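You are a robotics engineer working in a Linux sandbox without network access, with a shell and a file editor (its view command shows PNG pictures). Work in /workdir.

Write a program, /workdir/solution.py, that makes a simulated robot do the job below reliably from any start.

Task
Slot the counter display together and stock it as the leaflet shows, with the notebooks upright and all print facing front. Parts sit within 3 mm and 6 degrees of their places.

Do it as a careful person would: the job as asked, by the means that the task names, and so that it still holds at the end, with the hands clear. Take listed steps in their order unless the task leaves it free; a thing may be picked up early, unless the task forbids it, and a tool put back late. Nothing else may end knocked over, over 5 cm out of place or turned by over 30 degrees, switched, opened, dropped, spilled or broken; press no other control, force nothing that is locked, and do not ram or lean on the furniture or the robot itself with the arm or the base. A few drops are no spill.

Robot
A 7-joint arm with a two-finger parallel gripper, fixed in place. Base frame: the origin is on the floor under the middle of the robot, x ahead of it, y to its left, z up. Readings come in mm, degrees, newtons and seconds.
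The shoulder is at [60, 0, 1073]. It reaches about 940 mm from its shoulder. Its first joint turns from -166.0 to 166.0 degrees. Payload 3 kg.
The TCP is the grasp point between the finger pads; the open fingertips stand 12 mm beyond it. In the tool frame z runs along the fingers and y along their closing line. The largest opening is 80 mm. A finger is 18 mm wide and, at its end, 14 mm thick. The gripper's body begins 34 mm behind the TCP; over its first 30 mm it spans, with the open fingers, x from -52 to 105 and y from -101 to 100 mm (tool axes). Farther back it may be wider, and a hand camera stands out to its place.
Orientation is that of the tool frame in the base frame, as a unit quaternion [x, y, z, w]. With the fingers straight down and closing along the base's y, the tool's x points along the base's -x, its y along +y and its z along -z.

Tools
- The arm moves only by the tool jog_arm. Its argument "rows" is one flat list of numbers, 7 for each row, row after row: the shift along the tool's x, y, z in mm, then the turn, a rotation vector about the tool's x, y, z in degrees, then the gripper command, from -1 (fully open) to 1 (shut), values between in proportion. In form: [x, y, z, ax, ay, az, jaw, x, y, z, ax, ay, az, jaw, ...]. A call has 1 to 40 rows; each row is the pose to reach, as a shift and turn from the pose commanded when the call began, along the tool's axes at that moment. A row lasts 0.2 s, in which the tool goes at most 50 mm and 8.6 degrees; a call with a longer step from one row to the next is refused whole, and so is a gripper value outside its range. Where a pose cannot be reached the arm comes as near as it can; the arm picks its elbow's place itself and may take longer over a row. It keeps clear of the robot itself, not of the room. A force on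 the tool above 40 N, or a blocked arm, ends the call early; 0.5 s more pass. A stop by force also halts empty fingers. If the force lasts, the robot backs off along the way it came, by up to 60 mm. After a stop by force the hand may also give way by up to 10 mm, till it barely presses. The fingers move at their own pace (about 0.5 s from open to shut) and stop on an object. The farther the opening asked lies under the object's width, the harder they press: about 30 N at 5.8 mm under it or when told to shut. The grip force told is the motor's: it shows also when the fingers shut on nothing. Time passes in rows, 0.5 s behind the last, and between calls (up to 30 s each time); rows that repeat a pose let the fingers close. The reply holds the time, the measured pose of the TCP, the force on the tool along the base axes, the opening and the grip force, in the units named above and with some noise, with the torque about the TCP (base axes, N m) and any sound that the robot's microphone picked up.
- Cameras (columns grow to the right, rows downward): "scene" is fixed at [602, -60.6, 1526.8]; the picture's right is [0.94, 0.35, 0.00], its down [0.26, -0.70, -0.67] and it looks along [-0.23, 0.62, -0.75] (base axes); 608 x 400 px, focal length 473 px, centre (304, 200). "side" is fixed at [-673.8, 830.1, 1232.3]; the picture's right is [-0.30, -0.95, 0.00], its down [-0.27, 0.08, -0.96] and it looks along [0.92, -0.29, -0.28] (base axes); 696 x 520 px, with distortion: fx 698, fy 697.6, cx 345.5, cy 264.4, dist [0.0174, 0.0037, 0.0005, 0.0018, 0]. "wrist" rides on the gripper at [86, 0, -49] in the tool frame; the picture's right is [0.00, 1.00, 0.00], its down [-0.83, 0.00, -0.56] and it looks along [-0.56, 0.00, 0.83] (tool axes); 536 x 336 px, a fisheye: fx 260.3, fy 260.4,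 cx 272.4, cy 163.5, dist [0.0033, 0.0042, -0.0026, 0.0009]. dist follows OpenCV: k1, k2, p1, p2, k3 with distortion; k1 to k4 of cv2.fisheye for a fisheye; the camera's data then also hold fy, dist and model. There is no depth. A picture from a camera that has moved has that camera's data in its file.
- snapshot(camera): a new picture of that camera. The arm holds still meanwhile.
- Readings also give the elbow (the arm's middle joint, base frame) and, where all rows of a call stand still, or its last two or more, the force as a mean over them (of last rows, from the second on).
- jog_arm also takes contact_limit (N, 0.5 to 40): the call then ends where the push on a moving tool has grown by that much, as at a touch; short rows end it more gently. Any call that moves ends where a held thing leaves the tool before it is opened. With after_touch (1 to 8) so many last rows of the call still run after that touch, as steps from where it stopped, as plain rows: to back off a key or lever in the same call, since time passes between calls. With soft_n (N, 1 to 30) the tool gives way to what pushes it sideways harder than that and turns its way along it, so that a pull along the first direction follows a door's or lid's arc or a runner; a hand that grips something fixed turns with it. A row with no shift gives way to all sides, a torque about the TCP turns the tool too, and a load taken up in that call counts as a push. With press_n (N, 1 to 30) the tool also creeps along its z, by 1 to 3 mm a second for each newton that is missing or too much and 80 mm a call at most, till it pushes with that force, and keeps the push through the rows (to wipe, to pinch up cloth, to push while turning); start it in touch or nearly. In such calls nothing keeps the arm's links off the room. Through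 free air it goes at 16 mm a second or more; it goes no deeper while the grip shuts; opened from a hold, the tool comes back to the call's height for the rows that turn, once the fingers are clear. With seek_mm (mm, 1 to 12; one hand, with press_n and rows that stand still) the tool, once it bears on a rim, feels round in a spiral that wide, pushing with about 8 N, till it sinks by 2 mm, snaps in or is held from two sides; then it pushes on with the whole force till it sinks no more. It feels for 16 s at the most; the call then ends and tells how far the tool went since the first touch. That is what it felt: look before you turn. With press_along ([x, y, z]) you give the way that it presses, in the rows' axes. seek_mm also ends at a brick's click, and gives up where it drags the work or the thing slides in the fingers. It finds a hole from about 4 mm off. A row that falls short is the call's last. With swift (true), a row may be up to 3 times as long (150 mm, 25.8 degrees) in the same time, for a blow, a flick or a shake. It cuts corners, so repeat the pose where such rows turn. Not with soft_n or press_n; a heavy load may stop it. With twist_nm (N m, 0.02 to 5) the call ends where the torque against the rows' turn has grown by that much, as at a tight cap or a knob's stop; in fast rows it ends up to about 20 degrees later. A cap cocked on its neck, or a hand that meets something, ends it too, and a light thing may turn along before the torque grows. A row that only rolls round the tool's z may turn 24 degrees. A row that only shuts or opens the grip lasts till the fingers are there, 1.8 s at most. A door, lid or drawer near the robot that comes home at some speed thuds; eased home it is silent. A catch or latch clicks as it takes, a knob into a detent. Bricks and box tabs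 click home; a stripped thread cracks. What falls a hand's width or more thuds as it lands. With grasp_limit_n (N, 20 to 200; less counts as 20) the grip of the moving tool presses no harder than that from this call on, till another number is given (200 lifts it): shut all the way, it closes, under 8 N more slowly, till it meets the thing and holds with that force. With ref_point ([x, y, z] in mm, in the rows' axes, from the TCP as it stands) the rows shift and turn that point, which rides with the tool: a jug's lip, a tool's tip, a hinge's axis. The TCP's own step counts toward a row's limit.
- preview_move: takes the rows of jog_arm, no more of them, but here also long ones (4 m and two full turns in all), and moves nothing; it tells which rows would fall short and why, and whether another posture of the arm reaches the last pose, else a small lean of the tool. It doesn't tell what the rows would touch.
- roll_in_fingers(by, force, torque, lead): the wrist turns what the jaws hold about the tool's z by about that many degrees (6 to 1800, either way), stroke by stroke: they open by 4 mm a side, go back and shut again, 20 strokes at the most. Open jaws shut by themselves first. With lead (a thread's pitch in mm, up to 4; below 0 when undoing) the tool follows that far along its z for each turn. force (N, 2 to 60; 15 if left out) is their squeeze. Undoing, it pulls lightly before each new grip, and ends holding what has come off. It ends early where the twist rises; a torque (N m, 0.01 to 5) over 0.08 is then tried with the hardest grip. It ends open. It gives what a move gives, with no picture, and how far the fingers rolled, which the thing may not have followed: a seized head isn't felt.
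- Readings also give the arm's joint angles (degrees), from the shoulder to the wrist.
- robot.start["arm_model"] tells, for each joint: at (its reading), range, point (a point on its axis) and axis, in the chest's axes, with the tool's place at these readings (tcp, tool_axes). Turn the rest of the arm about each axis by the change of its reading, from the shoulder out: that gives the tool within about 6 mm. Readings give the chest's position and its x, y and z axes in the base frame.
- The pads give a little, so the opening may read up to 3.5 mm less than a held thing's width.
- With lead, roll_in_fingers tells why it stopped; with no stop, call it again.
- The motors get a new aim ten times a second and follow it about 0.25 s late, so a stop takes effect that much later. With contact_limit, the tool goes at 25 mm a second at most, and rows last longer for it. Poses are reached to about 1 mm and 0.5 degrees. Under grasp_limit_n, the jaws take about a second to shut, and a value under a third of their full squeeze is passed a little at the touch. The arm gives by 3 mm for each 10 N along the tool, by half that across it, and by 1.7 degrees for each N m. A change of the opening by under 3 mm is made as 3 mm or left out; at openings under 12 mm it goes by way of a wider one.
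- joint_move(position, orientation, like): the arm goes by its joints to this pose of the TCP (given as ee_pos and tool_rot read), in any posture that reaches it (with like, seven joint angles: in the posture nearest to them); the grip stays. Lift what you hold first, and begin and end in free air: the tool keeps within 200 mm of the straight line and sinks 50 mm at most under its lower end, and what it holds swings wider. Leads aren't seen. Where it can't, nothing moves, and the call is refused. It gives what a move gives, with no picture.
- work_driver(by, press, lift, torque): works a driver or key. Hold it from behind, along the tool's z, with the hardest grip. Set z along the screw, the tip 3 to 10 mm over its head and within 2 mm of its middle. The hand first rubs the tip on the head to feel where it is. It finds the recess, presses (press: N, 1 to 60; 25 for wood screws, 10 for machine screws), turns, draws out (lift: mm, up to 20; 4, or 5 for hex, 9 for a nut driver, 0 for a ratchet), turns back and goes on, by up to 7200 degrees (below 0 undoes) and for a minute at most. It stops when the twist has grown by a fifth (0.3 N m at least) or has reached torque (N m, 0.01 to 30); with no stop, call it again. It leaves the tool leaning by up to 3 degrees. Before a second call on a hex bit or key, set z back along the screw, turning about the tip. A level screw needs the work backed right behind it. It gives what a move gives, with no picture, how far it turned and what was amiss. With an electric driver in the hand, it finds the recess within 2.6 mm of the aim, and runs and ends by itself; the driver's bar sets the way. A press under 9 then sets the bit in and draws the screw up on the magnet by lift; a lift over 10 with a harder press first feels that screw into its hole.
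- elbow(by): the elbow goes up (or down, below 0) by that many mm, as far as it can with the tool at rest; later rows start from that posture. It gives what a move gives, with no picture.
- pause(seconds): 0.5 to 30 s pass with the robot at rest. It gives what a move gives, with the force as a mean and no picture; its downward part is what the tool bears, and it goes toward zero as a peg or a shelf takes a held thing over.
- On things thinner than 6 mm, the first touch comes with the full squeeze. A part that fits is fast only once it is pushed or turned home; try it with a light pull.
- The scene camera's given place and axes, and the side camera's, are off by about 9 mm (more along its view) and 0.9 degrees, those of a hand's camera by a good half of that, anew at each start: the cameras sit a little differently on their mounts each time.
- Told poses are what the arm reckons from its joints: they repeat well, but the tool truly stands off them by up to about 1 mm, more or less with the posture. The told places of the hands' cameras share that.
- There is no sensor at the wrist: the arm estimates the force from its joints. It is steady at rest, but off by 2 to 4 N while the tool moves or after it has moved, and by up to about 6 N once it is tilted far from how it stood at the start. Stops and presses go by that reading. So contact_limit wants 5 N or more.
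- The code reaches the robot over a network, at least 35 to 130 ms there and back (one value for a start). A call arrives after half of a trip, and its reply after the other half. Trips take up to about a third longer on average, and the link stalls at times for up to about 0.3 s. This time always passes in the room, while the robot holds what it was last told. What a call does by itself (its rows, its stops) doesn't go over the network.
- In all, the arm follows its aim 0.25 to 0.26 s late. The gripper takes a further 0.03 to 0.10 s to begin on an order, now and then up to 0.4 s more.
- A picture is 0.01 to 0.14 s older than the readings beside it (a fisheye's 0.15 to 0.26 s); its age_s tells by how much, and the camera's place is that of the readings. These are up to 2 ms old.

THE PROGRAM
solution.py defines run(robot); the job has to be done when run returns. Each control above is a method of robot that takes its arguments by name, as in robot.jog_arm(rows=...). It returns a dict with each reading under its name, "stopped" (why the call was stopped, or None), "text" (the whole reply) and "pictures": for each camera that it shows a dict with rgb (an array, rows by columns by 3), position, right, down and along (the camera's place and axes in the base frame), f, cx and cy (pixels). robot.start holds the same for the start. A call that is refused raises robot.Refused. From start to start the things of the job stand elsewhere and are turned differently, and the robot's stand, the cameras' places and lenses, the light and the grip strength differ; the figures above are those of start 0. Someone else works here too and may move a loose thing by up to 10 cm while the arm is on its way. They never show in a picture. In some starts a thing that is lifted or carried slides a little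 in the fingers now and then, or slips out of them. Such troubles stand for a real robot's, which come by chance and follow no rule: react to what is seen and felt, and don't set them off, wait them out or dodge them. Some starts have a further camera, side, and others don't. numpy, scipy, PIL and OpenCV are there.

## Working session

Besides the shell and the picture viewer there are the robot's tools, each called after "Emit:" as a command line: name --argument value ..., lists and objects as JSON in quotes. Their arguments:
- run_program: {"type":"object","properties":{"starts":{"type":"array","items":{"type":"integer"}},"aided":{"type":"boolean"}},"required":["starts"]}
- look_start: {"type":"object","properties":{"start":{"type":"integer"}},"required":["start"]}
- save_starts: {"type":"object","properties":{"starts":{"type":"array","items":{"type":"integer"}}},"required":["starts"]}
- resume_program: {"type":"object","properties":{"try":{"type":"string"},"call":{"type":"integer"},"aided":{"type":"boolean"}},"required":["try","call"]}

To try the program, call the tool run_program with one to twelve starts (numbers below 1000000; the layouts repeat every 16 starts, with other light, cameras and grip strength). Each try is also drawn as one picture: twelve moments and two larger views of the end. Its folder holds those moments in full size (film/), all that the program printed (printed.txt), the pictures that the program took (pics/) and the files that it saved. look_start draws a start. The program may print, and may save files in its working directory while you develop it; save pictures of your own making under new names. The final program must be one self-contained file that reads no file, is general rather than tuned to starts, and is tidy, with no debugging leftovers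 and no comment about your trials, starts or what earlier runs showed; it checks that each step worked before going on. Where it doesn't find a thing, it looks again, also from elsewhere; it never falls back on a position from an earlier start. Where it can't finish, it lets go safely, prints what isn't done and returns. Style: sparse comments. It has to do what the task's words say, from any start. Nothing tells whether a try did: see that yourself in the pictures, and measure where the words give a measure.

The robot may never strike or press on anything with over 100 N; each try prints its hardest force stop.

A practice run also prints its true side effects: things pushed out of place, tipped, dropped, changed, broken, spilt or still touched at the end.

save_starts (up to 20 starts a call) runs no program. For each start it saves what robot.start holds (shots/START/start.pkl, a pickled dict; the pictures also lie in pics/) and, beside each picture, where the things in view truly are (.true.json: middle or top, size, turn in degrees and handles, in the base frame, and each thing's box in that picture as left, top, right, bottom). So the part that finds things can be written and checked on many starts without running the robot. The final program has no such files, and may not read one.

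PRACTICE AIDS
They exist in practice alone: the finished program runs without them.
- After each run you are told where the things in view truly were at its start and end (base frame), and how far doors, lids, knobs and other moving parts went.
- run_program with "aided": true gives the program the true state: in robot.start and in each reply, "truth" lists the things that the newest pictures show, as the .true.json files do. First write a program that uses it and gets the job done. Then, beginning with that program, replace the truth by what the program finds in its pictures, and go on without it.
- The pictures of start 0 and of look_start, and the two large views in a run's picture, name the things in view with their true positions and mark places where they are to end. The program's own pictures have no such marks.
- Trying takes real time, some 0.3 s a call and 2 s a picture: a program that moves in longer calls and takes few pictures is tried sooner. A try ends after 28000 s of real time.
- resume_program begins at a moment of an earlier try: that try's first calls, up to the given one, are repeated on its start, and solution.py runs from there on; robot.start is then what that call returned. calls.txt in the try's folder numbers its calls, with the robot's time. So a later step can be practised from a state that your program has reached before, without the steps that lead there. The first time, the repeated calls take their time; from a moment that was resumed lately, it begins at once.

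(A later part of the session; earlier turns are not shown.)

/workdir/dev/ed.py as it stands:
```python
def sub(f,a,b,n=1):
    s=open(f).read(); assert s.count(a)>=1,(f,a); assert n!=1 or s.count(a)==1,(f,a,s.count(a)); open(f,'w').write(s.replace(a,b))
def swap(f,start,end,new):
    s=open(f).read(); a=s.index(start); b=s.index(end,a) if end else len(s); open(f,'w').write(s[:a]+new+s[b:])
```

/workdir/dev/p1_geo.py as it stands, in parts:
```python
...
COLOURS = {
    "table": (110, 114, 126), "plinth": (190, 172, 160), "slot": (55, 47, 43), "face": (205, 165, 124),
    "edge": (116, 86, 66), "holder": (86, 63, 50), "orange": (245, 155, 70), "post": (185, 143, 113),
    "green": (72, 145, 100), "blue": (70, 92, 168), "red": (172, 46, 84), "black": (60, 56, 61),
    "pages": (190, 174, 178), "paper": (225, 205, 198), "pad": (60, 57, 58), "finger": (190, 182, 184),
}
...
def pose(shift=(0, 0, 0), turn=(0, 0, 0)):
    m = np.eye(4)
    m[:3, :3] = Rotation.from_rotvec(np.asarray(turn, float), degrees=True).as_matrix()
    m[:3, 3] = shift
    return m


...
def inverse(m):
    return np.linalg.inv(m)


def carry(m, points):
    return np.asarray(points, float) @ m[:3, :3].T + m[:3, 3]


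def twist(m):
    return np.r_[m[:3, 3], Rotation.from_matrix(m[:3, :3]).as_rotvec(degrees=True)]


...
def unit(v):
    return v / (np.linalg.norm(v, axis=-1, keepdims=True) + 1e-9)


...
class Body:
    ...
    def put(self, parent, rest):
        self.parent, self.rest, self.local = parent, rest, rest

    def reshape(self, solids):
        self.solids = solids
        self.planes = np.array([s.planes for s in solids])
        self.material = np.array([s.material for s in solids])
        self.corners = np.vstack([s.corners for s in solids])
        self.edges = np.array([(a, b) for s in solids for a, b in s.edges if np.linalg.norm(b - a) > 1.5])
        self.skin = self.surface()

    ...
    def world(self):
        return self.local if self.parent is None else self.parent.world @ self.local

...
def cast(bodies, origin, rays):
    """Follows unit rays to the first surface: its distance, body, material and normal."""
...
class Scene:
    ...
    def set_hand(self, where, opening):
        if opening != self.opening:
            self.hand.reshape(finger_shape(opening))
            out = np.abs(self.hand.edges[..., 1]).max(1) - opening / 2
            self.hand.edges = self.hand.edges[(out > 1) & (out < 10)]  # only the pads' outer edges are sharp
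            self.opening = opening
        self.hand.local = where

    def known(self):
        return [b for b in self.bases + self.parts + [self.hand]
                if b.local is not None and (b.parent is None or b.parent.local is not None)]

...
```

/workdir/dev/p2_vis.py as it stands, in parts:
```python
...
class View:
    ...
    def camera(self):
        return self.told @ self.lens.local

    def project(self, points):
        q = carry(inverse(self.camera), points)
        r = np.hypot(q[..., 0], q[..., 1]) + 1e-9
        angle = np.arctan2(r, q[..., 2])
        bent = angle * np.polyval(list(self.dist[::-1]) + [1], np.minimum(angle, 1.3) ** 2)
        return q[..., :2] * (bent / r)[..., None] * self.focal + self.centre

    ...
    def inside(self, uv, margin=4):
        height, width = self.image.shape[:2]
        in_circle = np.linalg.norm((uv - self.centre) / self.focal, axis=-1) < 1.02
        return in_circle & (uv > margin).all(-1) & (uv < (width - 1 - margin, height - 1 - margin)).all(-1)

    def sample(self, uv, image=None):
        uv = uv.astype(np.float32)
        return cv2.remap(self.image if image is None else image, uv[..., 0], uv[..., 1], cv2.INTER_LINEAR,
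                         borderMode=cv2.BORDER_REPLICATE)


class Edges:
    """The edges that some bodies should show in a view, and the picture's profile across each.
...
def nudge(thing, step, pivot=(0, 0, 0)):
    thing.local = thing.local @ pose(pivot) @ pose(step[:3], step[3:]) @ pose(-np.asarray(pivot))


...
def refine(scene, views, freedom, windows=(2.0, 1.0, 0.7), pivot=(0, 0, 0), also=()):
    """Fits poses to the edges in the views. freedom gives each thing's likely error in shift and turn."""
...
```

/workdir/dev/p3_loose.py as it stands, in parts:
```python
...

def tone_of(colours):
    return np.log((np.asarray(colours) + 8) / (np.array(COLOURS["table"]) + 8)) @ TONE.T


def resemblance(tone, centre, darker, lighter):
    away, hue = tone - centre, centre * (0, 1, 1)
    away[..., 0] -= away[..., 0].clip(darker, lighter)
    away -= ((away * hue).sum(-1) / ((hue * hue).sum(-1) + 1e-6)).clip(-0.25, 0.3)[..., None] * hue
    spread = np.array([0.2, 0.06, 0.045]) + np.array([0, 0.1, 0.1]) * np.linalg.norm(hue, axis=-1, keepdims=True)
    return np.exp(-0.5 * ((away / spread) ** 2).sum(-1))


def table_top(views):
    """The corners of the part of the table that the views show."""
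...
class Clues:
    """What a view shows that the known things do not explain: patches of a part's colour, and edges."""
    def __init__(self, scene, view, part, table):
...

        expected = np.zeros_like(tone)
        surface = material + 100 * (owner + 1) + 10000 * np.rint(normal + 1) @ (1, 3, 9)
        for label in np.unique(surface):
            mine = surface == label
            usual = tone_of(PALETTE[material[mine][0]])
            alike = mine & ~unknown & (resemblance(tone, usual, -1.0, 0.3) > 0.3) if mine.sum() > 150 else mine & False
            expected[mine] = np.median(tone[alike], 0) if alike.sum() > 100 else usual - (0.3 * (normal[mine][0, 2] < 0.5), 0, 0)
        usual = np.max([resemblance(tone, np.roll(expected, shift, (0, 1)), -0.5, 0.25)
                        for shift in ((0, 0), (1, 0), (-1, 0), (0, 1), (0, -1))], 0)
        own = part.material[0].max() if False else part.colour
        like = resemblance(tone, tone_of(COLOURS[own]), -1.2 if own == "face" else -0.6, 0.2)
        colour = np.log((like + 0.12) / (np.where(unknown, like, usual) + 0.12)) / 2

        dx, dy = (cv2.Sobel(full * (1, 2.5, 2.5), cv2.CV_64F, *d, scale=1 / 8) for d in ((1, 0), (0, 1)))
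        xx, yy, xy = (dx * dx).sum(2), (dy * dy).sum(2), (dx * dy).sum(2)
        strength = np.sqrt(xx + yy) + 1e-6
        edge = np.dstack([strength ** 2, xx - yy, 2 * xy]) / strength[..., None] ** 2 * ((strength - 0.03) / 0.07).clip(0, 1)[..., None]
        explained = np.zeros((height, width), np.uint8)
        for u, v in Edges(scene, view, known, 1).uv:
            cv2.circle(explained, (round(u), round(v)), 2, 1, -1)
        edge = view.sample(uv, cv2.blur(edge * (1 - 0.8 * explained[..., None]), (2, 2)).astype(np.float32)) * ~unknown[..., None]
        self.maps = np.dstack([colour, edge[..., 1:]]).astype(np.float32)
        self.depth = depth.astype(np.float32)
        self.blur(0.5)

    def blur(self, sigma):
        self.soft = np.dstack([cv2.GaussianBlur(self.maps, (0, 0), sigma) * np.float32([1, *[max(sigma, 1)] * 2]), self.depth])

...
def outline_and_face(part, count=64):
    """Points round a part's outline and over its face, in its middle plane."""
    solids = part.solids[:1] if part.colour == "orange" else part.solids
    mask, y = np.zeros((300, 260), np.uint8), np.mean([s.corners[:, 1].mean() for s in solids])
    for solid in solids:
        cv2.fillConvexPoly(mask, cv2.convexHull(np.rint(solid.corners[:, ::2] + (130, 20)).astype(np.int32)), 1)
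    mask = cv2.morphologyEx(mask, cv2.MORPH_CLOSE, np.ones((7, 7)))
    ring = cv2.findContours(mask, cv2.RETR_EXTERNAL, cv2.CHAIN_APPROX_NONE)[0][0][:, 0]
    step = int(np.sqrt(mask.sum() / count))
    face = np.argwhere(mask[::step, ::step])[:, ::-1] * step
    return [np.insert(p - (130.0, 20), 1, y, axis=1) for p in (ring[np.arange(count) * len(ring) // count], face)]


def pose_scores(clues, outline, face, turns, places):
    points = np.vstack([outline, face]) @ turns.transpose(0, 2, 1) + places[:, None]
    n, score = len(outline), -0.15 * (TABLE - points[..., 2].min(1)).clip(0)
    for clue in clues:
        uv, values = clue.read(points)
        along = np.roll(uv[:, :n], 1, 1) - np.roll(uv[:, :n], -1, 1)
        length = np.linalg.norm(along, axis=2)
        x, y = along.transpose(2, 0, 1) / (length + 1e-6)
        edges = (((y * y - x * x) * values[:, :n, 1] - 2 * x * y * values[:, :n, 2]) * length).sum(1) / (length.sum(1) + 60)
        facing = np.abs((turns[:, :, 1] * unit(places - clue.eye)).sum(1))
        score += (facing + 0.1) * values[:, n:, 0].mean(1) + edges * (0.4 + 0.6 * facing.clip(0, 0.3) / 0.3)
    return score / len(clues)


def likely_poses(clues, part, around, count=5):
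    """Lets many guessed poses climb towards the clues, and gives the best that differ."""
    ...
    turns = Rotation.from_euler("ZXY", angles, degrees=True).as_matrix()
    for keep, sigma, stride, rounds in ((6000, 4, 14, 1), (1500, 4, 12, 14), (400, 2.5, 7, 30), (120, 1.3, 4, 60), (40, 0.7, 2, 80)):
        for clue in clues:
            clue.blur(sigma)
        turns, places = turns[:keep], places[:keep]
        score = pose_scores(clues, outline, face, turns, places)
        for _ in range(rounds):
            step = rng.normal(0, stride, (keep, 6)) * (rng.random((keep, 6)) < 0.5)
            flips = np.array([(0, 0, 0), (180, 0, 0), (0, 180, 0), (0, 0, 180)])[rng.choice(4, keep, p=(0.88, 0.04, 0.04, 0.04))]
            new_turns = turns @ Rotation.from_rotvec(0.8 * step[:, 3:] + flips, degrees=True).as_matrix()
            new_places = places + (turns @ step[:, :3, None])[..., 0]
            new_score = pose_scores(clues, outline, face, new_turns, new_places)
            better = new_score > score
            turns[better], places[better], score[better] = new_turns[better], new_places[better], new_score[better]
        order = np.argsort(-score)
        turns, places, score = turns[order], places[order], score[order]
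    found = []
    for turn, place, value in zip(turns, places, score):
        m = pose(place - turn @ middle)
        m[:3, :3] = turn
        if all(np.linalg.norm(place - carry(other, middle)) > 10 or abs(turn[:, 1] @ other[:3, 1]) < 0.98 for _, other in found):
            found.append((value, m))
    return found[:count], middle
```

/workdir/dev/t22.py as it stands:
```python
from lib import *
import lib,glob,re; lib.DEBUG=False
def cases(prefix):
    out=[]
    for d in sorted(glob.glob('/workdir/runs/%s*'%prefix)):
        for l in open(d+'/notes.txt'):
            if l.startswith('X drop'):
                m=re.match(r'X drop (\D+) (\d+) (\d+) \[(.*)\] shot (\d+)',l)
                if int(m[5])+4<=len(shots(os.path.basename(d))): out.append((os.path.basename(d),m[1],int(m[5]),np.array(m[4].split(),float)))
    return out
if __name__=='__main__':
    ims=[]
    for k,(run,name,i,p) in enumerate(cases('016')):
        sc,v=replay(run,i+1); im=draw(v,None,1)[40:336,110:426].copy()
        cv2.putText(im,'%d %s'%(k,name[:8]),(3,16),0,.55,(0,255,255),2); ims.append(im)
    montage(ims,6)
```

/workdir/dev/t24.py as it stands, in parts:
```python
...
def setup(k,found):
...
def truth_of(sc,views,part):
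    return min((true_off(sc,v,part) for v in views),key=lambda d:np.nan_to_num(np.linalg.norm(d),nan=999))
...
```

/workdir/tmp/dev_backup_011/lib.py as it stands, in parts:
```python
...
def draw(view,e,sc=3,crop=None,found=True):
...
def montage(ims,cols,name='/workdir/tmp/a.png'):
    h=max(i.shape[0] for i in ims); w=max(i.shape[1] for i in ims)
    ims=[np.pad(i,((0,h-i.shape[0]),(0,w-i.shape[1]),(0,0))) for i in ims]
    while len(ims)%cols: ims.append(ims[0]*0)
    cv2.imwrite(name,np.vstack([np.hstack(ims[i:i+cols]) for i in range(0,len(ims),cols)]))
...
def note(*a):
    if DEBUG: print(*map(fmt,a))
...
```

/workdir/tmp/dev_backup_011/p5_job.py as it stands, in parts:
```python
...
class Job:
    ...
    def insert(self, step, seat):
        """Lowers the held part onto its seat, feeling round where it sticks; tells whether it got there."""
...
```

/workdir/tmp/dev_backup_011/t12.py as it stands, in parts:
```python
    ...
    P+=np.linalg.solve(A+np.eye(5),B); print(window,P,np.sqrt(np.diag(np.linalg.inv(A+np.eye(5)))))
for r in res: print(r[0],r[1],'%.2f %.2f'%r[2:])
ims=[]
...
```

View /workdir/tmp/a.png

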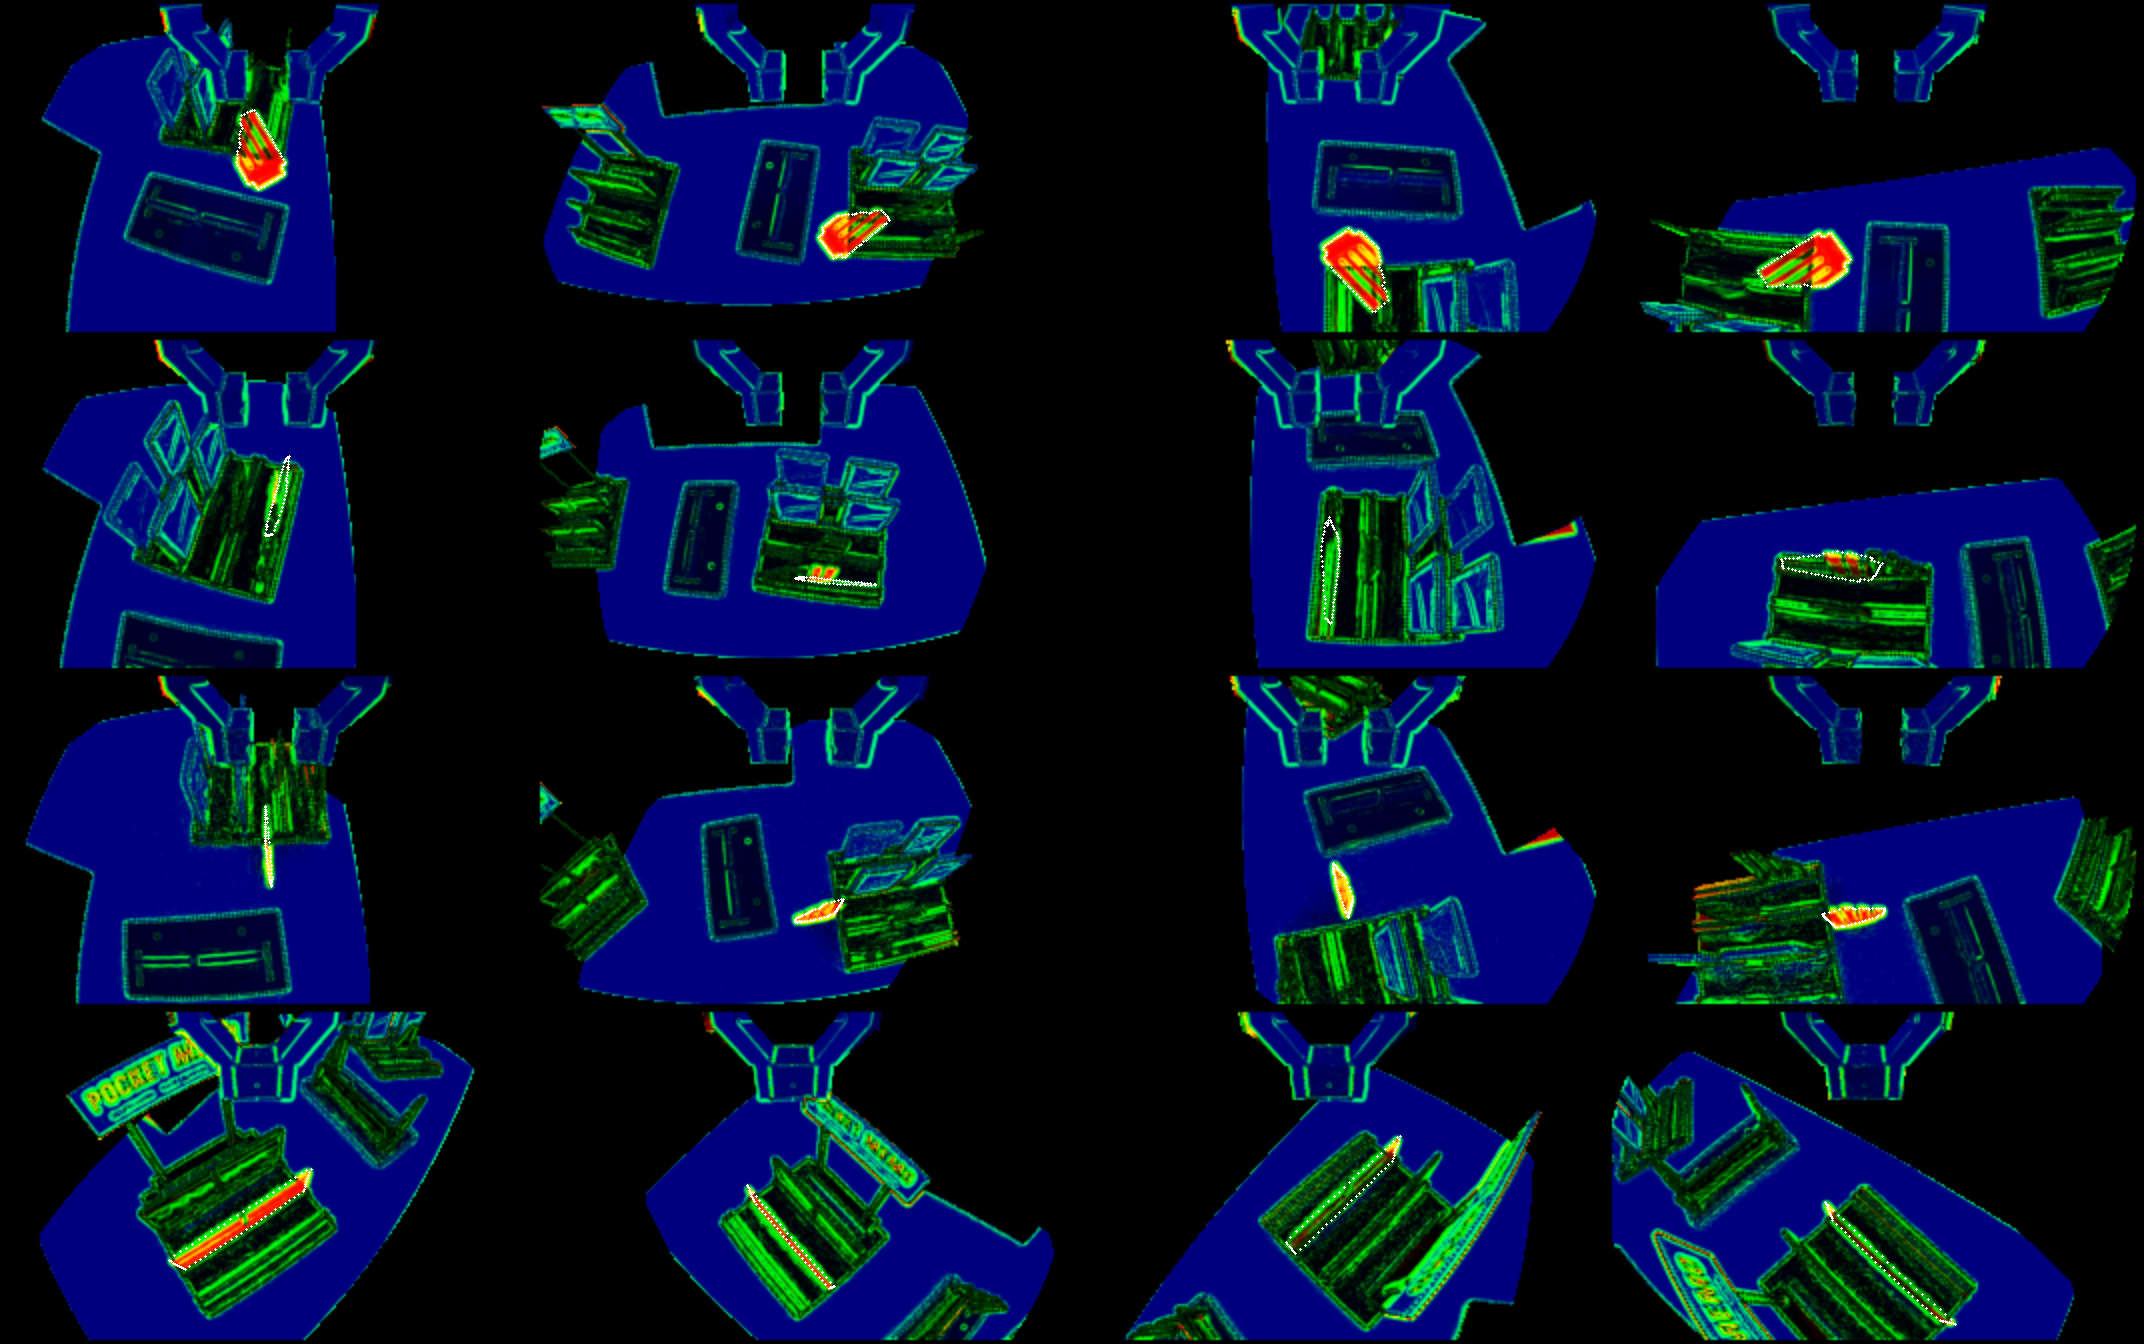

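```bash
cd /workdir/dev; python - <<'E'
from ed import *
sub('p3_loose.py','''        explained = np.zeros((height, width), np.uint8)
        for u, v in Edges(scene, view, known, 1).uv:
            cv2.circle(explained, (round(u), round(v)), 2, 1, -1)
        edge = view.sample(uv, cv2.blur(edge * (1 - 0.8 * explained[..., None]), (2, 2)).astype(np.float32)) * ~unknown[..., None]
''','''        explained = np.max([(surface != np.roll(surface, shift, (0, 1))) | (np.abs(depth - np.roll(depth, shift, (0, 1))) > 12)
                            for shift in NEIGHBOURS], 0)
        edge = view.sample(uv, cv2.blur(edge, (2, 2)).astype(np.float32)) * (~unknown * (1 - 0.8 * explained))[..., None]
''')
sub('p3_loose.py','''        usual = np.max([resemblance(tone, np.roll(expected, shift, (0, 1)), -0.5, 0.25)
                        for shift in ((0, 0), (1, 0), (-1, 0), (0, 1), (0, -1))], 0)
        own = part.material[0].max() if False else part.colour
''','''        usual = np.max([resemblance(tone, np.roll(expected, shift, (0, 1)), -0.5, 0.25) for shift in NEIGHBOURS], 0)
        own = part.colour
''')
sub('p3_loose.py','def tone_of(','''NEIGHBOURS = (0, 0), (1, 0), (-1, 0), (0, 1), (0, -1)
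FLIPS = (0, 0, 0), (180, 0, 0), (0, 180, 0), (0, 0, 180)


def tone_of(''')
sub('p3_loose.py','np.array([(0, 0, 0), (180, 0, 0), (0, 180, 0), (0, 0, 180)])[','np.array(FLIPS)[')
sub('p3_loose.py','''    return found[:count], middle
''','''    return [m for _, m in found[:count]]


def label_contrast(scene, views, book):
    """How much lighter than the cover a notebook is where its labels should be."""
    contrast = []
    for view, (side, x) in itertools.product(views, ((-1, 22), (1, 2))):
        label = np.array([(x + dx, side * 4.2, z) for dx in range(-9, 10, 3) for z in (10, 12.5, 15)])
        points, eye = carry(book.world, np.vstack([label, label + (0, 0, 22)])), view.camera[:3, 3]
        scene.set_hand(view.hand, view.opening)
        distance, uv = np.linalg.norm(points - eye, axis=1), view.project(points)
        if (cast(scene.known(), eye, unit(points - eye))[0] > distance - 1).all() and view.inside(uv).all():
            light = np.log(view.sample(uv[None])[0].mean(1) + 8).reshape(2, -1).mean(1)
            contrast.append((light[0] - light[1], abs(unit(points[0] - eye) @ book.world[:3, 1])))
    return sum(c * w for c, w in contrast) / (sum(w for _, w in contrast) + 0.2)


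def find_loose(scene, views, part, last):
    """Searches the views for a part that has fallen from the pose last; tells how well its best pose fits."""
    part.put(None, None)
    table, (outline, face) = table_top(views), outline_and_face(part)
    clues, middle, fits = [Clues(scene, view, part, table) for view in views], face.mean(0), []
    centre = (outline.min(0) + outline.max(0)) / 2
    for guess, flip in itertools.product(likely_poses(clues, part, last[:3, 3]), FLIPS):
        part.local = guess
        nudge(part, (0, 0, 0, *flip), centre)
        if len(fits) > 3 and max(fit[0] for fit in fits) > 1.3:
            break
        sets = refine(scene, views, {part: (6, 6, 6, 5, 5, 5)}, (5, 3, 2, 1), centre)
        support = np.average([e.support() for e in sets], weights=[e.weight.sum() + 1 for e in sets])
        score = pose_scores(clues, outline, face, part.local[None, :3, :3], part.local[None, :3, 3])[0]
        labels = label_contrast(scene, views, part) if part in scene.notebooks else 0
        turned = np.linalg.norm(twist(inverse(last) @ part.local)[3:])
        note("fit", support, score, labels, turned, part.local[2, :3], TRUE(part))  #D
        fits.append((support + 0.5 * score + 0.5 * labels - turned / 5000, support, part.local))
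    value, support, part.local = max(fits, key=lambda fit: fit[0])
    return value, support
''')
E
cat > t25.py <<'E'
from t24 import *
import lib
found={}; ims=[]
for k in map(int,sys.argv[1].split(',')) if sys.argv[1]!='all' else range(int(sys.argv[2]),int(sys.argv[3])):
    sc,views,part,p=setup(k,found)
    lib.TRUE=lambda part: truth_of(sc,views,part); lib.DEBUG='v' in sys.argv
    t=time.time(); r=find_loose(sc,views,part,pose(p))
    print(k,part.name,'%.2f %.2f'%r,truth_of(sc,views,part),part.local[2,:3],'%.0fs'%(time.time()-t),flush=True)
    if r[0]>0.6: found[k]=(sc.parts.index(part),part.local)
    c=carry(part.world,part.corners.mean(0))
    v=max(views,key=lambda v:abs(unit(c-v.camera[:3,3])@part.world[:3,1])*v.inside(v.project(c),50))
    u,w=(np.array([536,336])-v.project(c)).astype(int); u=np.clip(u,90,446); w=np.clip(w,75,261)
    im=draw(v,Edges(sc,v,[part],3),2,(u-90,w-75,u+90,w+75)); cv2.putText(im,str(k),(5,20),0,.7,(0,255,255),2); ims.append(im)
montage(ims,6,'/workdir/tmp/%s.png'%(sys.argv[4] if len(sys.argv)>4 else 'a'))
E
(python t25.py all 0 17 a > /workdir/tmp/o1 2>&1 &  python t25.py all 17 35 b > /workdir/tmp/o2 2>&1; wait); cat /workdir/tmp/o1 /workdir/tmp/o2
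```

```text
0 side board 1.57 0.95 [-0.17 -0.8  -1.32] [ 0.23 -0.93  0.29] 5s
1 low cross board 0.93 0.54 [-4.16 -2.72 -2.31] [-0.02 -0.88  0.48] 6s
2 medium cross board 1.29 0.93 [ 0.33 -0.69 -0.45] [-0.   -0.53  0.85] 8s
3 green notebook 1.45 0.68 [-0.77  0.23 -1.87] [ 0.1  -0.88  0.47] 5s
4 header 0.95 0.71 [ 0.52 -0.86 -0.6 ] [-0.13  0.94 -0.31] 5s
5 black notebook 1.54 0.95 [ 0.55 -0.16 -0.84] [-0.79  0.33  0.52] 5s
6 side board 0.64 0.57 [ 1.43 -0.92 13.16] [ 0.81  0.02 -0.59] 7s
7 low cross board 1.86 0.96 [ 0.59 -0.13 -0.85] [-0.    1.    0.01] 5s
8 medium cross board 1.05 0.85 [ 1.02  0.37 -0.23] [-0. -0.  1.] 9s
9 green notebook 0.33 0.26 [ -20.26 -141.37  -58.62] [-0.54 -0.79 -0.27] 7s
10 header 0.88 0.88 [-660.73 -443.99 -787.57] [ 0.02  0.83 -0.55] 8s
11 red notebook 1.08 0.89 [-0.49  0.13  0.18] [-0. -0. -1.] 7s
12 side board 0.87 0.79 [-0.29 -1.29 -0.42] [0.   0.01 1.  ] 7s
13 low cross board 1.77 0.97 [ 0.26 -1.16 -1.13] [0.   1.   0.01] 5s
14 medium cross board 1.56 0.96 [ 0.56 -0.75 -0.64] [-0.02  1.    0.07] 5s
15 blue notebook 1.28 0.79 [ 0.43 -1.05 -0.81] [0.   0.55 0.84] 5s
16 black notebook 1.11 0.83 [-0.16 -1.51 -1.22] [-0.  0.  1.] 5s
17 side board 1.07 0.80 [ 0.38  0.9  -1.17] [ 0.97 -0.   -0.26] 6s
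18 low cross board 1.72 0.94 [ 0.69  1.26 -0.45] [-0.01  1.    0.02] 5s
19 medium cross board 1.71 0.97 [ 0.18  1.05 -0.99] [0.   1.   0.01] 5s
20 blue notebook 1.10 0.88 [ 0.42  1.48 -0.26] [ 0.01 -0.   -1.  ] 7s
21 header 1.14 0.78 [0.32 1.64 0.75] [ 0.    0.99 -0.11] 5s
22 black notebook 0.98 0.86 [ 0.12 -0.21 -1.55] [-0.  0.  1.] 7s
23 side board 1.06 0.82 [-0.08  0.64 -1.4 ] [ 0. -0.  1.] 7s
24 low cross board 0.94 0.74 [-0.62  0.8  -0.8 ] [ 0.   -0.01  1.  ] 8s
25 medium cross board 1.57 0.92 [-0.15  0.46 -0.86] [-0.   -1.    0.01] 5s
26 blue notebook 1.69 0.84 [-0.4   0.68 -1.35] [ 0.13  0.96 -0.24] 5s
27 red notebook 0.44 0.45 [17.51  6.37 -5.49] [-0.   -1.   -0.05] 7s
28 side board 0.43 0.44 [ 6.76 34.2  28.08] [ 0.92 -0.32 -0.23] 7s
29 low cross board 1.27 0.88 [ 0.22 -0.71  0.15] [-0.   -0.01  1.  ] 7s
30 medium cross board 1.64 0.91 [ 0.52 -0.23 -0.46] [-0.01  1.   -0.09] 5s
31 blue notebook 1.16 0.89 [ 0.71 -0.62  0.51] [ 0.    0.01 -1.  ] 7s
32 black notebook 1.50 0.76 [-0.39  0.39  0.61] [ 0.42  0.91 -0.  ] 5s
33 medium cross board 1.08 0.90 [-1.09  0.39 -1.06] [-0.   -0.02  1.  ] 9s
34 red notebook 1.13 0.84 [-1.62 -1.1   0.01] [ 0.   -0.01 -1.  ] 5s
```

```bash
cd /workdir/dev; python t25.py 1,6,9,11,20,27,28,31,34,3,22,32 v | awk '!/^fit/ || NR<0 {print; next} {n++; a[n]=$0} END{}' ; python t25.py 20,31 v | cut -c1-120 | head -24
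```

```text
1 low cross board 0.97 0.58 [-3.65 -2.57 -1.69] [-0.01 -0.89  0.46] 6s
6 side board 0.64 0.57 [ 1.43 -0.92 13.16] [ 0.81  0.02 -0.59] 7s
9 green notebook 0.67 0.66 [238.26 -58.67  68.94] [ 0.06  1.   -0.  ] 7s
11 red notebook 1.03 0.84 [-0.48  0.14  0.15] [-0. -0. -1.] 7s
20 blue notebook 1.12 0.88 [ 0.35  1.32 -0.28] [ 0. -0. -1.] 7s
27 red notebook 0.61 0.29 [-0.62  0.48  0.15] [ 0.13  0.96 -0.26] 8s
28 side board 0.43 0.44 [ 6.76 34.2  28.08] [ 0.92 -0.32 -0.23] 8s
31 blue notebook 1.16 0.89 [ 0.71 -0.61  0.51] [ 0.    0.01 -1.  ] 8s
34 red notebook 1.13 0.84 [-1.62 -1.1   0.01] [ 0.   -0.01 -1.  ] 5s
3 green notebook 1.45 0.67 [-0.81  0.23 -1.94] [ 0.11 -0.88  0.47] 6s
22 black notebook 0.98 0.86 [ 0.1  -0.2  -1.56] [-0.  0.  1.] 8s
32 black notebook 1.50 0.76 [-0.39  0.39  0.61] [ 0.42  0.91 -0.  ] 6s
fit 0.88 0.46 0.04 117.04 [0.00 0.00 1.00] [0.34 1.29 -0.27]
fit 0.88 0.53 0.02 179.86 [0.00 -0.00 -1.00] [0.34 1.30 -0.27]
fit 0.88 0.53 0.01 179.89 [-0.00 0.00 -1.00] [2.97 6.46 -0.29]
fit 0.88 0.46 -0.05 62.96 [-0.00 -0.00 1.00] [2.97 6.46 -0.29]
fit 0.88 0.46 -0.05 62.96 [-0.00 -0.00 1.00] [2.98 6.48 -0.30]
fit 0.88 0.53 0.01 179.89 [-0.00 0.00 -1.00] [2.99 6.49 -0.30]
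fit 0.88 0.53 0.02 179.85 [0.00 -0.00 -1.00] [0.35 1.32 -0.28]
fit 0.88 0.46 0.04 117.04 [0.00 0.00 1.00] [0.35 1.32 -0.28]
fit 0.22 0.16 0.35 96.87 [0.91 -0.07 0.41] [-2.21 -6.39 -5.58]
fit 0.22 0.17 0.03 145.36 [0.91 0.07 -0.41] [-2.18 -6.38 -5.53]
fit 0.22 0.17 -0.00 126.39 [-0.91 -0.07 -0.42] [-2.49 -8.77 -10.77]
fit 0.22 0.16 0.32 117.77 [-0.91 0.07 0.42] [-2.56 -8.80 -10.88]
fit 0.17 0.18 0.04 103.80 [0.86 -0.16 0.48] [4.66 3.73 -10.82]
fit 0.18 0.19 0.12 130.86 [0.86 0.16 -0.48] [4.68 4.33 -10.30]
fit 0.17 0.19 0.32 145.60 [-0.86 -0.16 -0.48] [4.19 6.74 -15.82]
fit 0.17 0.18 -0.09 106.71 [-0.86 0.16 0.48] [4.29 7.55 -14.96]
fit 0.22 0.17 0.29 144.08 [0.96 0.12 -0.24] [13.75 17.41 8.26]
fit 0.22 0.16 -0.04 102.36 [0.96 -0.12 0.24] [13.76 17.44 8.25]
fit 0.23 0.16 -0.00 122.06 [-0.96 0.12 0.27] [14.08 16.54 1.95]
fit 0.23 0.16 0.18 117.13 [-0.96 -0.12 -0.27] [13.99 16.39 1.94]
20 blue notebook 1.12 0.88 [ 0.35  1.32 -0.28] [ 0. -0. -1.] 8s
fit 0.89 0.55 0.05 179.83 [0.00 0.01 -1.00] [0.71 -0.61 0.51]
fit 0.89 0.47 0.09 121.30 [0.00 -0.01 1.00] [0.71 -0.61 0.51]
fit 0.89 0.47 -0.00 58.70 [-0.00 0.01 1.00] [3.73 4.34 0.51]
```

```bash
cd /workdir/dev; python t25.py 1,6,9,11,20,27,28,31,34,3,22,32 >/dev/null
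```

```text
(no output)
```

View /workdir/tmp/a.png

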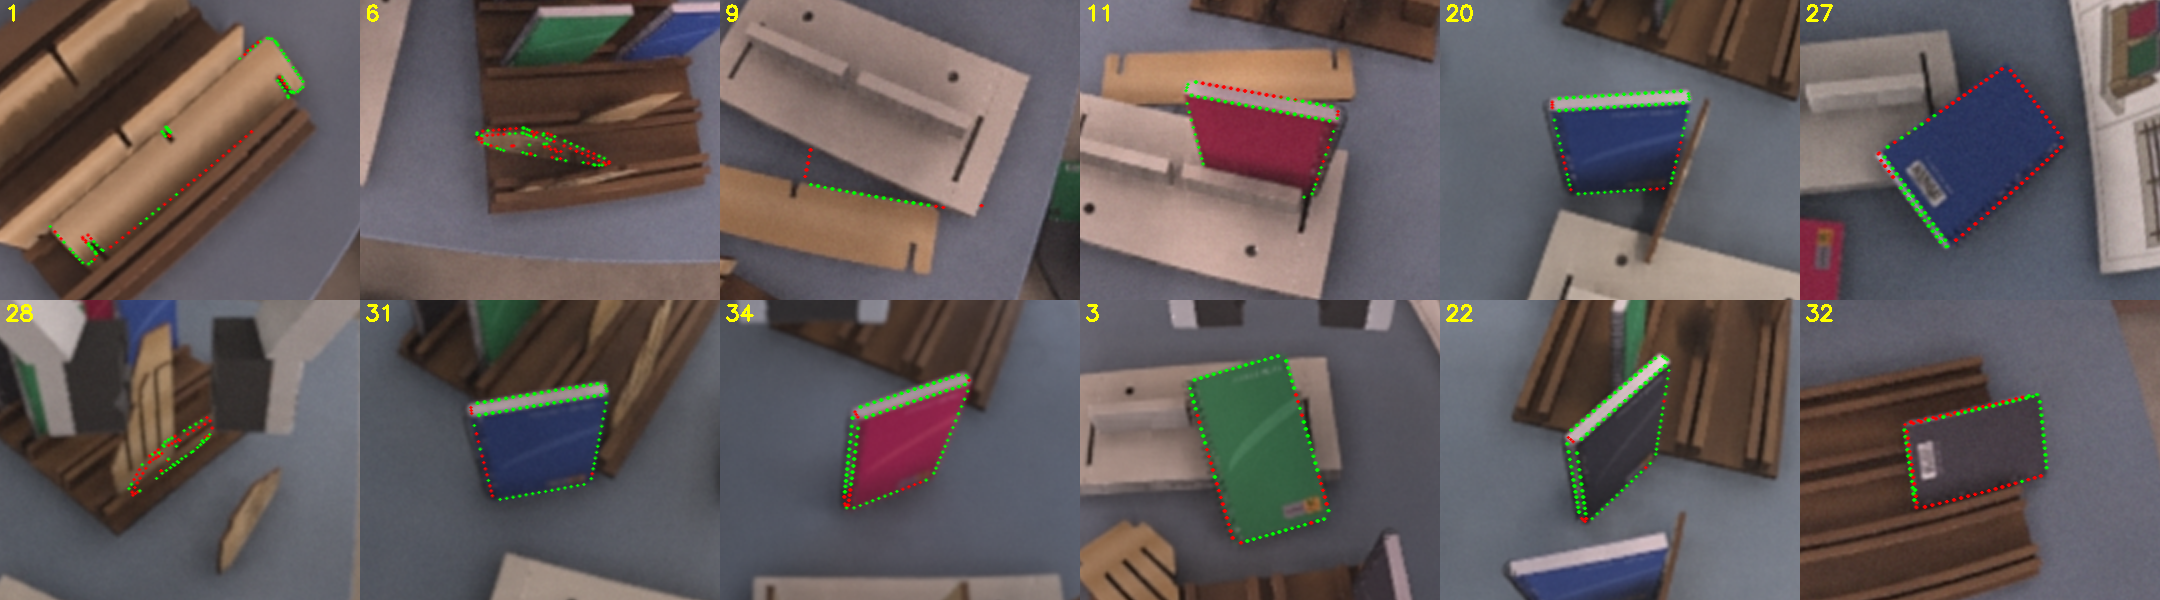

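```bash
cd /workdir/dev; python - <<'E'
from ed import *
sub('p3_loose.py','''    step = int(np.sqrt(mask.sum() / count))
    face = np.argwhere(mask[::step, ::step])[:, ::-1] * step
    return [np.insert(p - (130.0, 20), 1, y, axis=1) for p in (ring[np.arange(count) * len(ring) // count], face)]
''','''    lo, size = ring.min(0), np.ptp(ring, axis=0)
    cells = np.rint(size / np.sqrt(mask.sum() / count)).astype(int)
    face = lo + (np.argwhere(np.ones(cells)) + 0.5) / cells * size
    face = face[mask[tuple(face.astype(int).T[::-1])] > 0]
    return [np.insert(p - (130.0, 20), 1, y, axis=1) for p in (ring[np.arange(count) * len(ring) // count], face)]
''')
swap('p3_loose.py','def label_contrast','def find_loose','''def label_contrast(scene, views, book):
    """How much paler than the cover a notebook is where the labels at its foot should be."""
    paler, contrast = unit(tone_of(COLOURS["paper"]) - tone_of(COLOURS[book.colour])) * (1, 2.5, 2.5), []
    for view, (side, label, cover) in itertools.product(views, ((-1, (14, 20, 26, 32), (-24, -16, -8, 0)), (1, (-6, 0, 4, 10), (-26, -20, 24, 30)))):
        points, eye = carry(book.world, [(x, side * 4.2, z) for x in label + cover for z in (10, 12.5, 15)]), view.camera[:3, 3]
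        scene.set_hand(view.hand, view.opening)
        distance, uv = np.linalg.norm(points - eye, axis=1), view.project(points)
        if (cast(scene.known(), eye, unit(points - eye))[0] > distance - 0.5).all() and view.inside(uv).all():
            paleness = (tone_of(view.sample(uv[None])[0]) @ paler).reshape(2, -1).mean(1)
            contrast.append((paleness[0] - paleness[1], abs(unit(points[0] - eye) @ book.world[:3, 1])))
    return sum(c * w for c, w in contrast) / (sum(w for _, w in contrast) + 0.1)


''')
E
python t25.py 11,20,31,34,3,22,32,15,16,5 v | grep -v "^fit 0.[0-5]" | cut -c1-120 | awk '/^fit/{n++; if(n<=4)print; next}{n=0;print}'; python t24.py 27,28,6,1
```

```text
fit 0.84 0.48 -0.08 179.91 [0.00 0.00 -1.00] [3.76 4.09 0.15]
fit 0.84 0.42 -0.07 43.08 [0.00 -0.00 1.00] [3.76 4.09 0.16]
fit 0.84 0.42 0.54 136.93 [-0.00 0.00 1.00] [-0.47 0.13 0.15]
fit 0.84 0.48 0.01 179.87 [-0.00 -0.00 -1.00] [-0.48 0.13 0.15]
11 red notebook 1.29 0.84 [-0.47  0.13  0.15] [-0.  0.  1.] 7s
fit 0.88 0.48 0.72 117.04 [0.00 0.00 1.00] [0.34 1.30 -0.27]
fit 0.88 0.56 -0.01 179.86 [0.00 -0.00 -1.00] [0.33 1.30 -0.27]
fit 0.88 0.56 -0.12 179.89 [-0.00 0.00 -1.00] [2.98 6.47 -0.29]
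fit 0.88 0.48 -0.24 62.96 [-0.00 -0.00 1.00] [2.97 6.46 -0.29]
20 blue notebook 1.45 0.88 [ 0.34  1.3  -0.27] [0. 0. 1.] 5s
fit 0.89 0.58 0.02 179.83 [0.00 0.01 -1.00] [0.71 -0.62 0.51]
fit 0.89 0.49 0.94 121.30 [0.00 -0.01 1.00] [0.71 -0.61 0.51]
fit 0.89 0.49 -0.37 58.70 [-0.00 0.01 1.00] [3.73 4.34 0.51]
fit 0.89 0.58 -0.15 179.71 [-0.00 -0.01 -1.00] [3.73 4.34 0.51]
31 blue notebook 1.58 0.89 [ 0.71 -0.61  0.51] [ 0.   -0.01  1.  ] 5s
fit 0.84 0.67 -0.17 179.66 [-0.00 0.01 -1.00] [-0.24 4.54 0.01]
fit 0.84 0.58 -0.12 76.17 [-0.00 -0.01 1.00] [-0.24 4.54 0.01]
fit 0.85 0.58 0.67 103.83 [0.00 0.01 1.00] [-1.62 -1.09 0.01]
fit 0.84 0.67 -0.01 179.76 [0.00 -0.01 -1.00] [-1.62 -1.09 0.01]
34 red notebook 1.45 0.85 [-1.62 -1.09  0.01] [0.   0.01 1.  ] 5s
fit 0.67 1.63 -0.10 153.32 [-0.10 -0.88 -0.47] [-4.93 -3.76 -2.42]
fit 0.66 1.55 -0.46 146.05 [-0.10 0.88 0.47] [-4.93 -3.74 -2.44]
fit 0.67 1.55 1.31 72.73 [0.10 -0.88 0.47] [-0.74 0.22 -1.86]
fit 0.67 1.63 -0.00 125.04 [0.10 0.88 -0.47] [-0.73 0.20 -1.82]
3 green notebook 2.08 0.67 [-0.74  0.22 -1.86] [ 0.1  -0.88  0.47] 5s
fit 0.85 0.11 -0.07 97.28 [-0.00 -0.00 1.00] [-0.64 5.54 -1.54]
fit 0.86 0.12 -0.11 179.92 [0.00 0.00 -1.00] [-0.65 5.57 -1.55]
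fit 0.85 0.13 0.01 179.91 [0.00 -0.00 -1.00] [0.09 -0.21 -1.54]
fit 0.86 0.11 0.33 82.72 [-0.00 0.00 1.00] [0.09 -0.18 -1.55]
22 black notebook 1.06 0.86 [ 0.09 -0.18 -1.55] [-0.  0.  1.] 7s
fit 0.76 0.98 0.00 162.29 [-0.42 0.91 0.00] [-3.77 -3.64 -1.85]
fit 0.76 1.03 -0.32 129.01 [-0.42 -0.91 -0.00] [-3.76 -3.64 -1.85]
fit 0.76 1.03 0.71 112.05 [0.42 0.91 -0.00] [-0.39 0.39 0.61]
fit 0.76 0.98 -0.04 92.44 [0.42 -0.91 0.00] [-0.39 0.39 0.61]
32 black notebook 1.61 0.76 [-0.39  0.39  0.61] [ 0.42  0.91 -0.  ] 5s
fit 0.79 1.00 0.01 151.02 [0.00 -0.55 -0.84] [0.44 -1.03 -0.79]
fit 0.79 0.86 1.39 64.71 [0.00 0.55 0.84] [0.42 -1.05 -0.80]
fit 0.79 0.86 -0.63 126.13 [-0.00 -0.55 0.84] [-2.79 3.78 -0.81]
fit 0.79 1.00 -0.00 164.36 [-0.00 0.55 -0.84] [-2.79 3.78 -0.81]
15 blue notebook 1.90 0.79 [ 0.42 -1.05 -0.8 ] [0.   0.55 0.84] 5s
fit 0.83 0.50 -0.02 179.96 [-0.00 -0.00 -1.00] [-0.16 -1.51 -1.22]
fit 0.83 0.41 0.34 95.13 [-0.00 0.00 1.00] [-0.16 -1.51 -1.22]
fit 0.83 0.42 -0.08 84.87 [0.00 -0.00 1.00] [0.36 4.26 -1.22]
fit 0.83 0.50 -0.07 179.98 [0.00 0.00 -1.00] [0.36 4.27 -1.21]
16 black notebook 1.19 0.83 [-0.16 -1.51 -1.22] [-0.  0.  1.] 5s
fit 0.95 0.79 0.52 72.94 [-0.79 0.33 0.52] [0.63 -0.22 -0.92]
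fit 0.95 0.82 0.01 179.55 [-0.79 -0.33 -0.52] [0.64 -0.22 -0.92]
fit 0.95 0.82 0.01 121.14 [0.79 0.33 -0.52] [-1.07 -3.36 3.65]
fit 0.95 0.78 -0.16 140.93 [0.79 -0.33 0.52] [-1.07 -3.36 3.65]
5 black notebook 1.59 0.95 [ 0.63 -0.22 -0.92] [-0.79  0.33  0.52] 5sTraceback (most recent call last):
  File "/workdir/dev/t24.py", line 26, in <module>
    f,mid=likely_poses(clues,part,p)
    ^^^^^
ValueError: too many values to unpack (expected 2)
```

View /workdir/tmp/a.png

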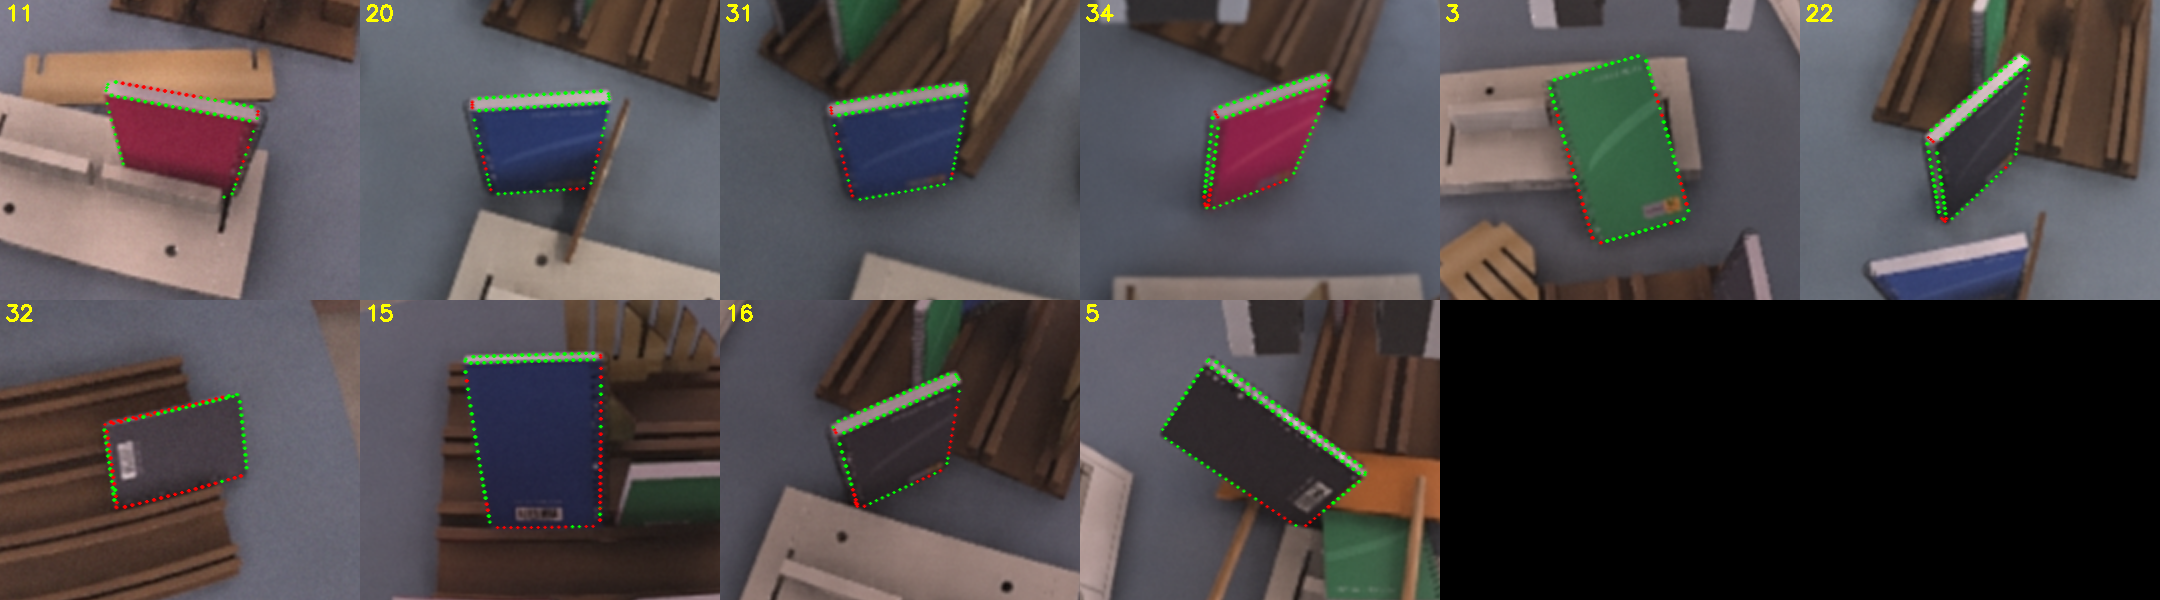

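```bash
cd /workdir/dev; python - <<'E'
from ed import *
sub('t24.py','f,mid=likely_poses(clues,part,p)','f=[(0,m) for m in likely_poses(clues,part,p)]')
sub('p3_loose.py','facing = np.abs((turns[:, :, 1] * unit(places - clue.eye)).sum(1))','facing = np.abs((turns[:, :, 1] * unit(points.mean(1) - clue.eye)).sum(1))')
E
python t24.py 27,28,6
```

```text
27 red notebook 1.3 5.0
   0.00 [ 3.93  0.01 -1.95] [-0.09 -0.94 -0.34]
   0.00 [  5.5   -1.73 -11.85] [-0.15  0.97  0.19]
   0.00 [ -5.37 -22.73  -4.25] [ 0.26 -0.96  0.13]
   0.00 [-10.27  -3.79 -29.91] [-0.72  0.65  0.24]
   0.00 [-21.19   1.05 -21.61] [-0.9  -0.42 -0.12]
28 side board 1.4 5.3
   0.00 [18.03 22.26 34.38] [ 0.83 -0.21 -0.52]
   0.00 [  8.21  -3.73 -14.04] [-0.01  0.02  1.  ]
   0.00 [27.03 15.05  9.93] [-0.99 -0.12  0.08]
   0.00 [17.51 27.1  22.53] [-0.98 -0.14  0.11]
   0.00 [13.62 36.06  2.75] [-0.76 -0.57  0.31]
6 side board 1.4 5.3
   0.00 [ 2.96 -3.21 -2.73] [-1.   -0.07 -0.05]
   0.00 [-4.03  4.02  2.53] [-1.   -0.06 -0.02]
   0.00 [-1.57  2.19  5.47] [ 0.91 -0.12 -0.39]
   0.00 [-6.32  5.67 -5.5 ] [ 0.76 -0.22 -0.61]
   0.00 [ -0.51  -0.17 -24.75] [0.29 0.03 0.96]
```

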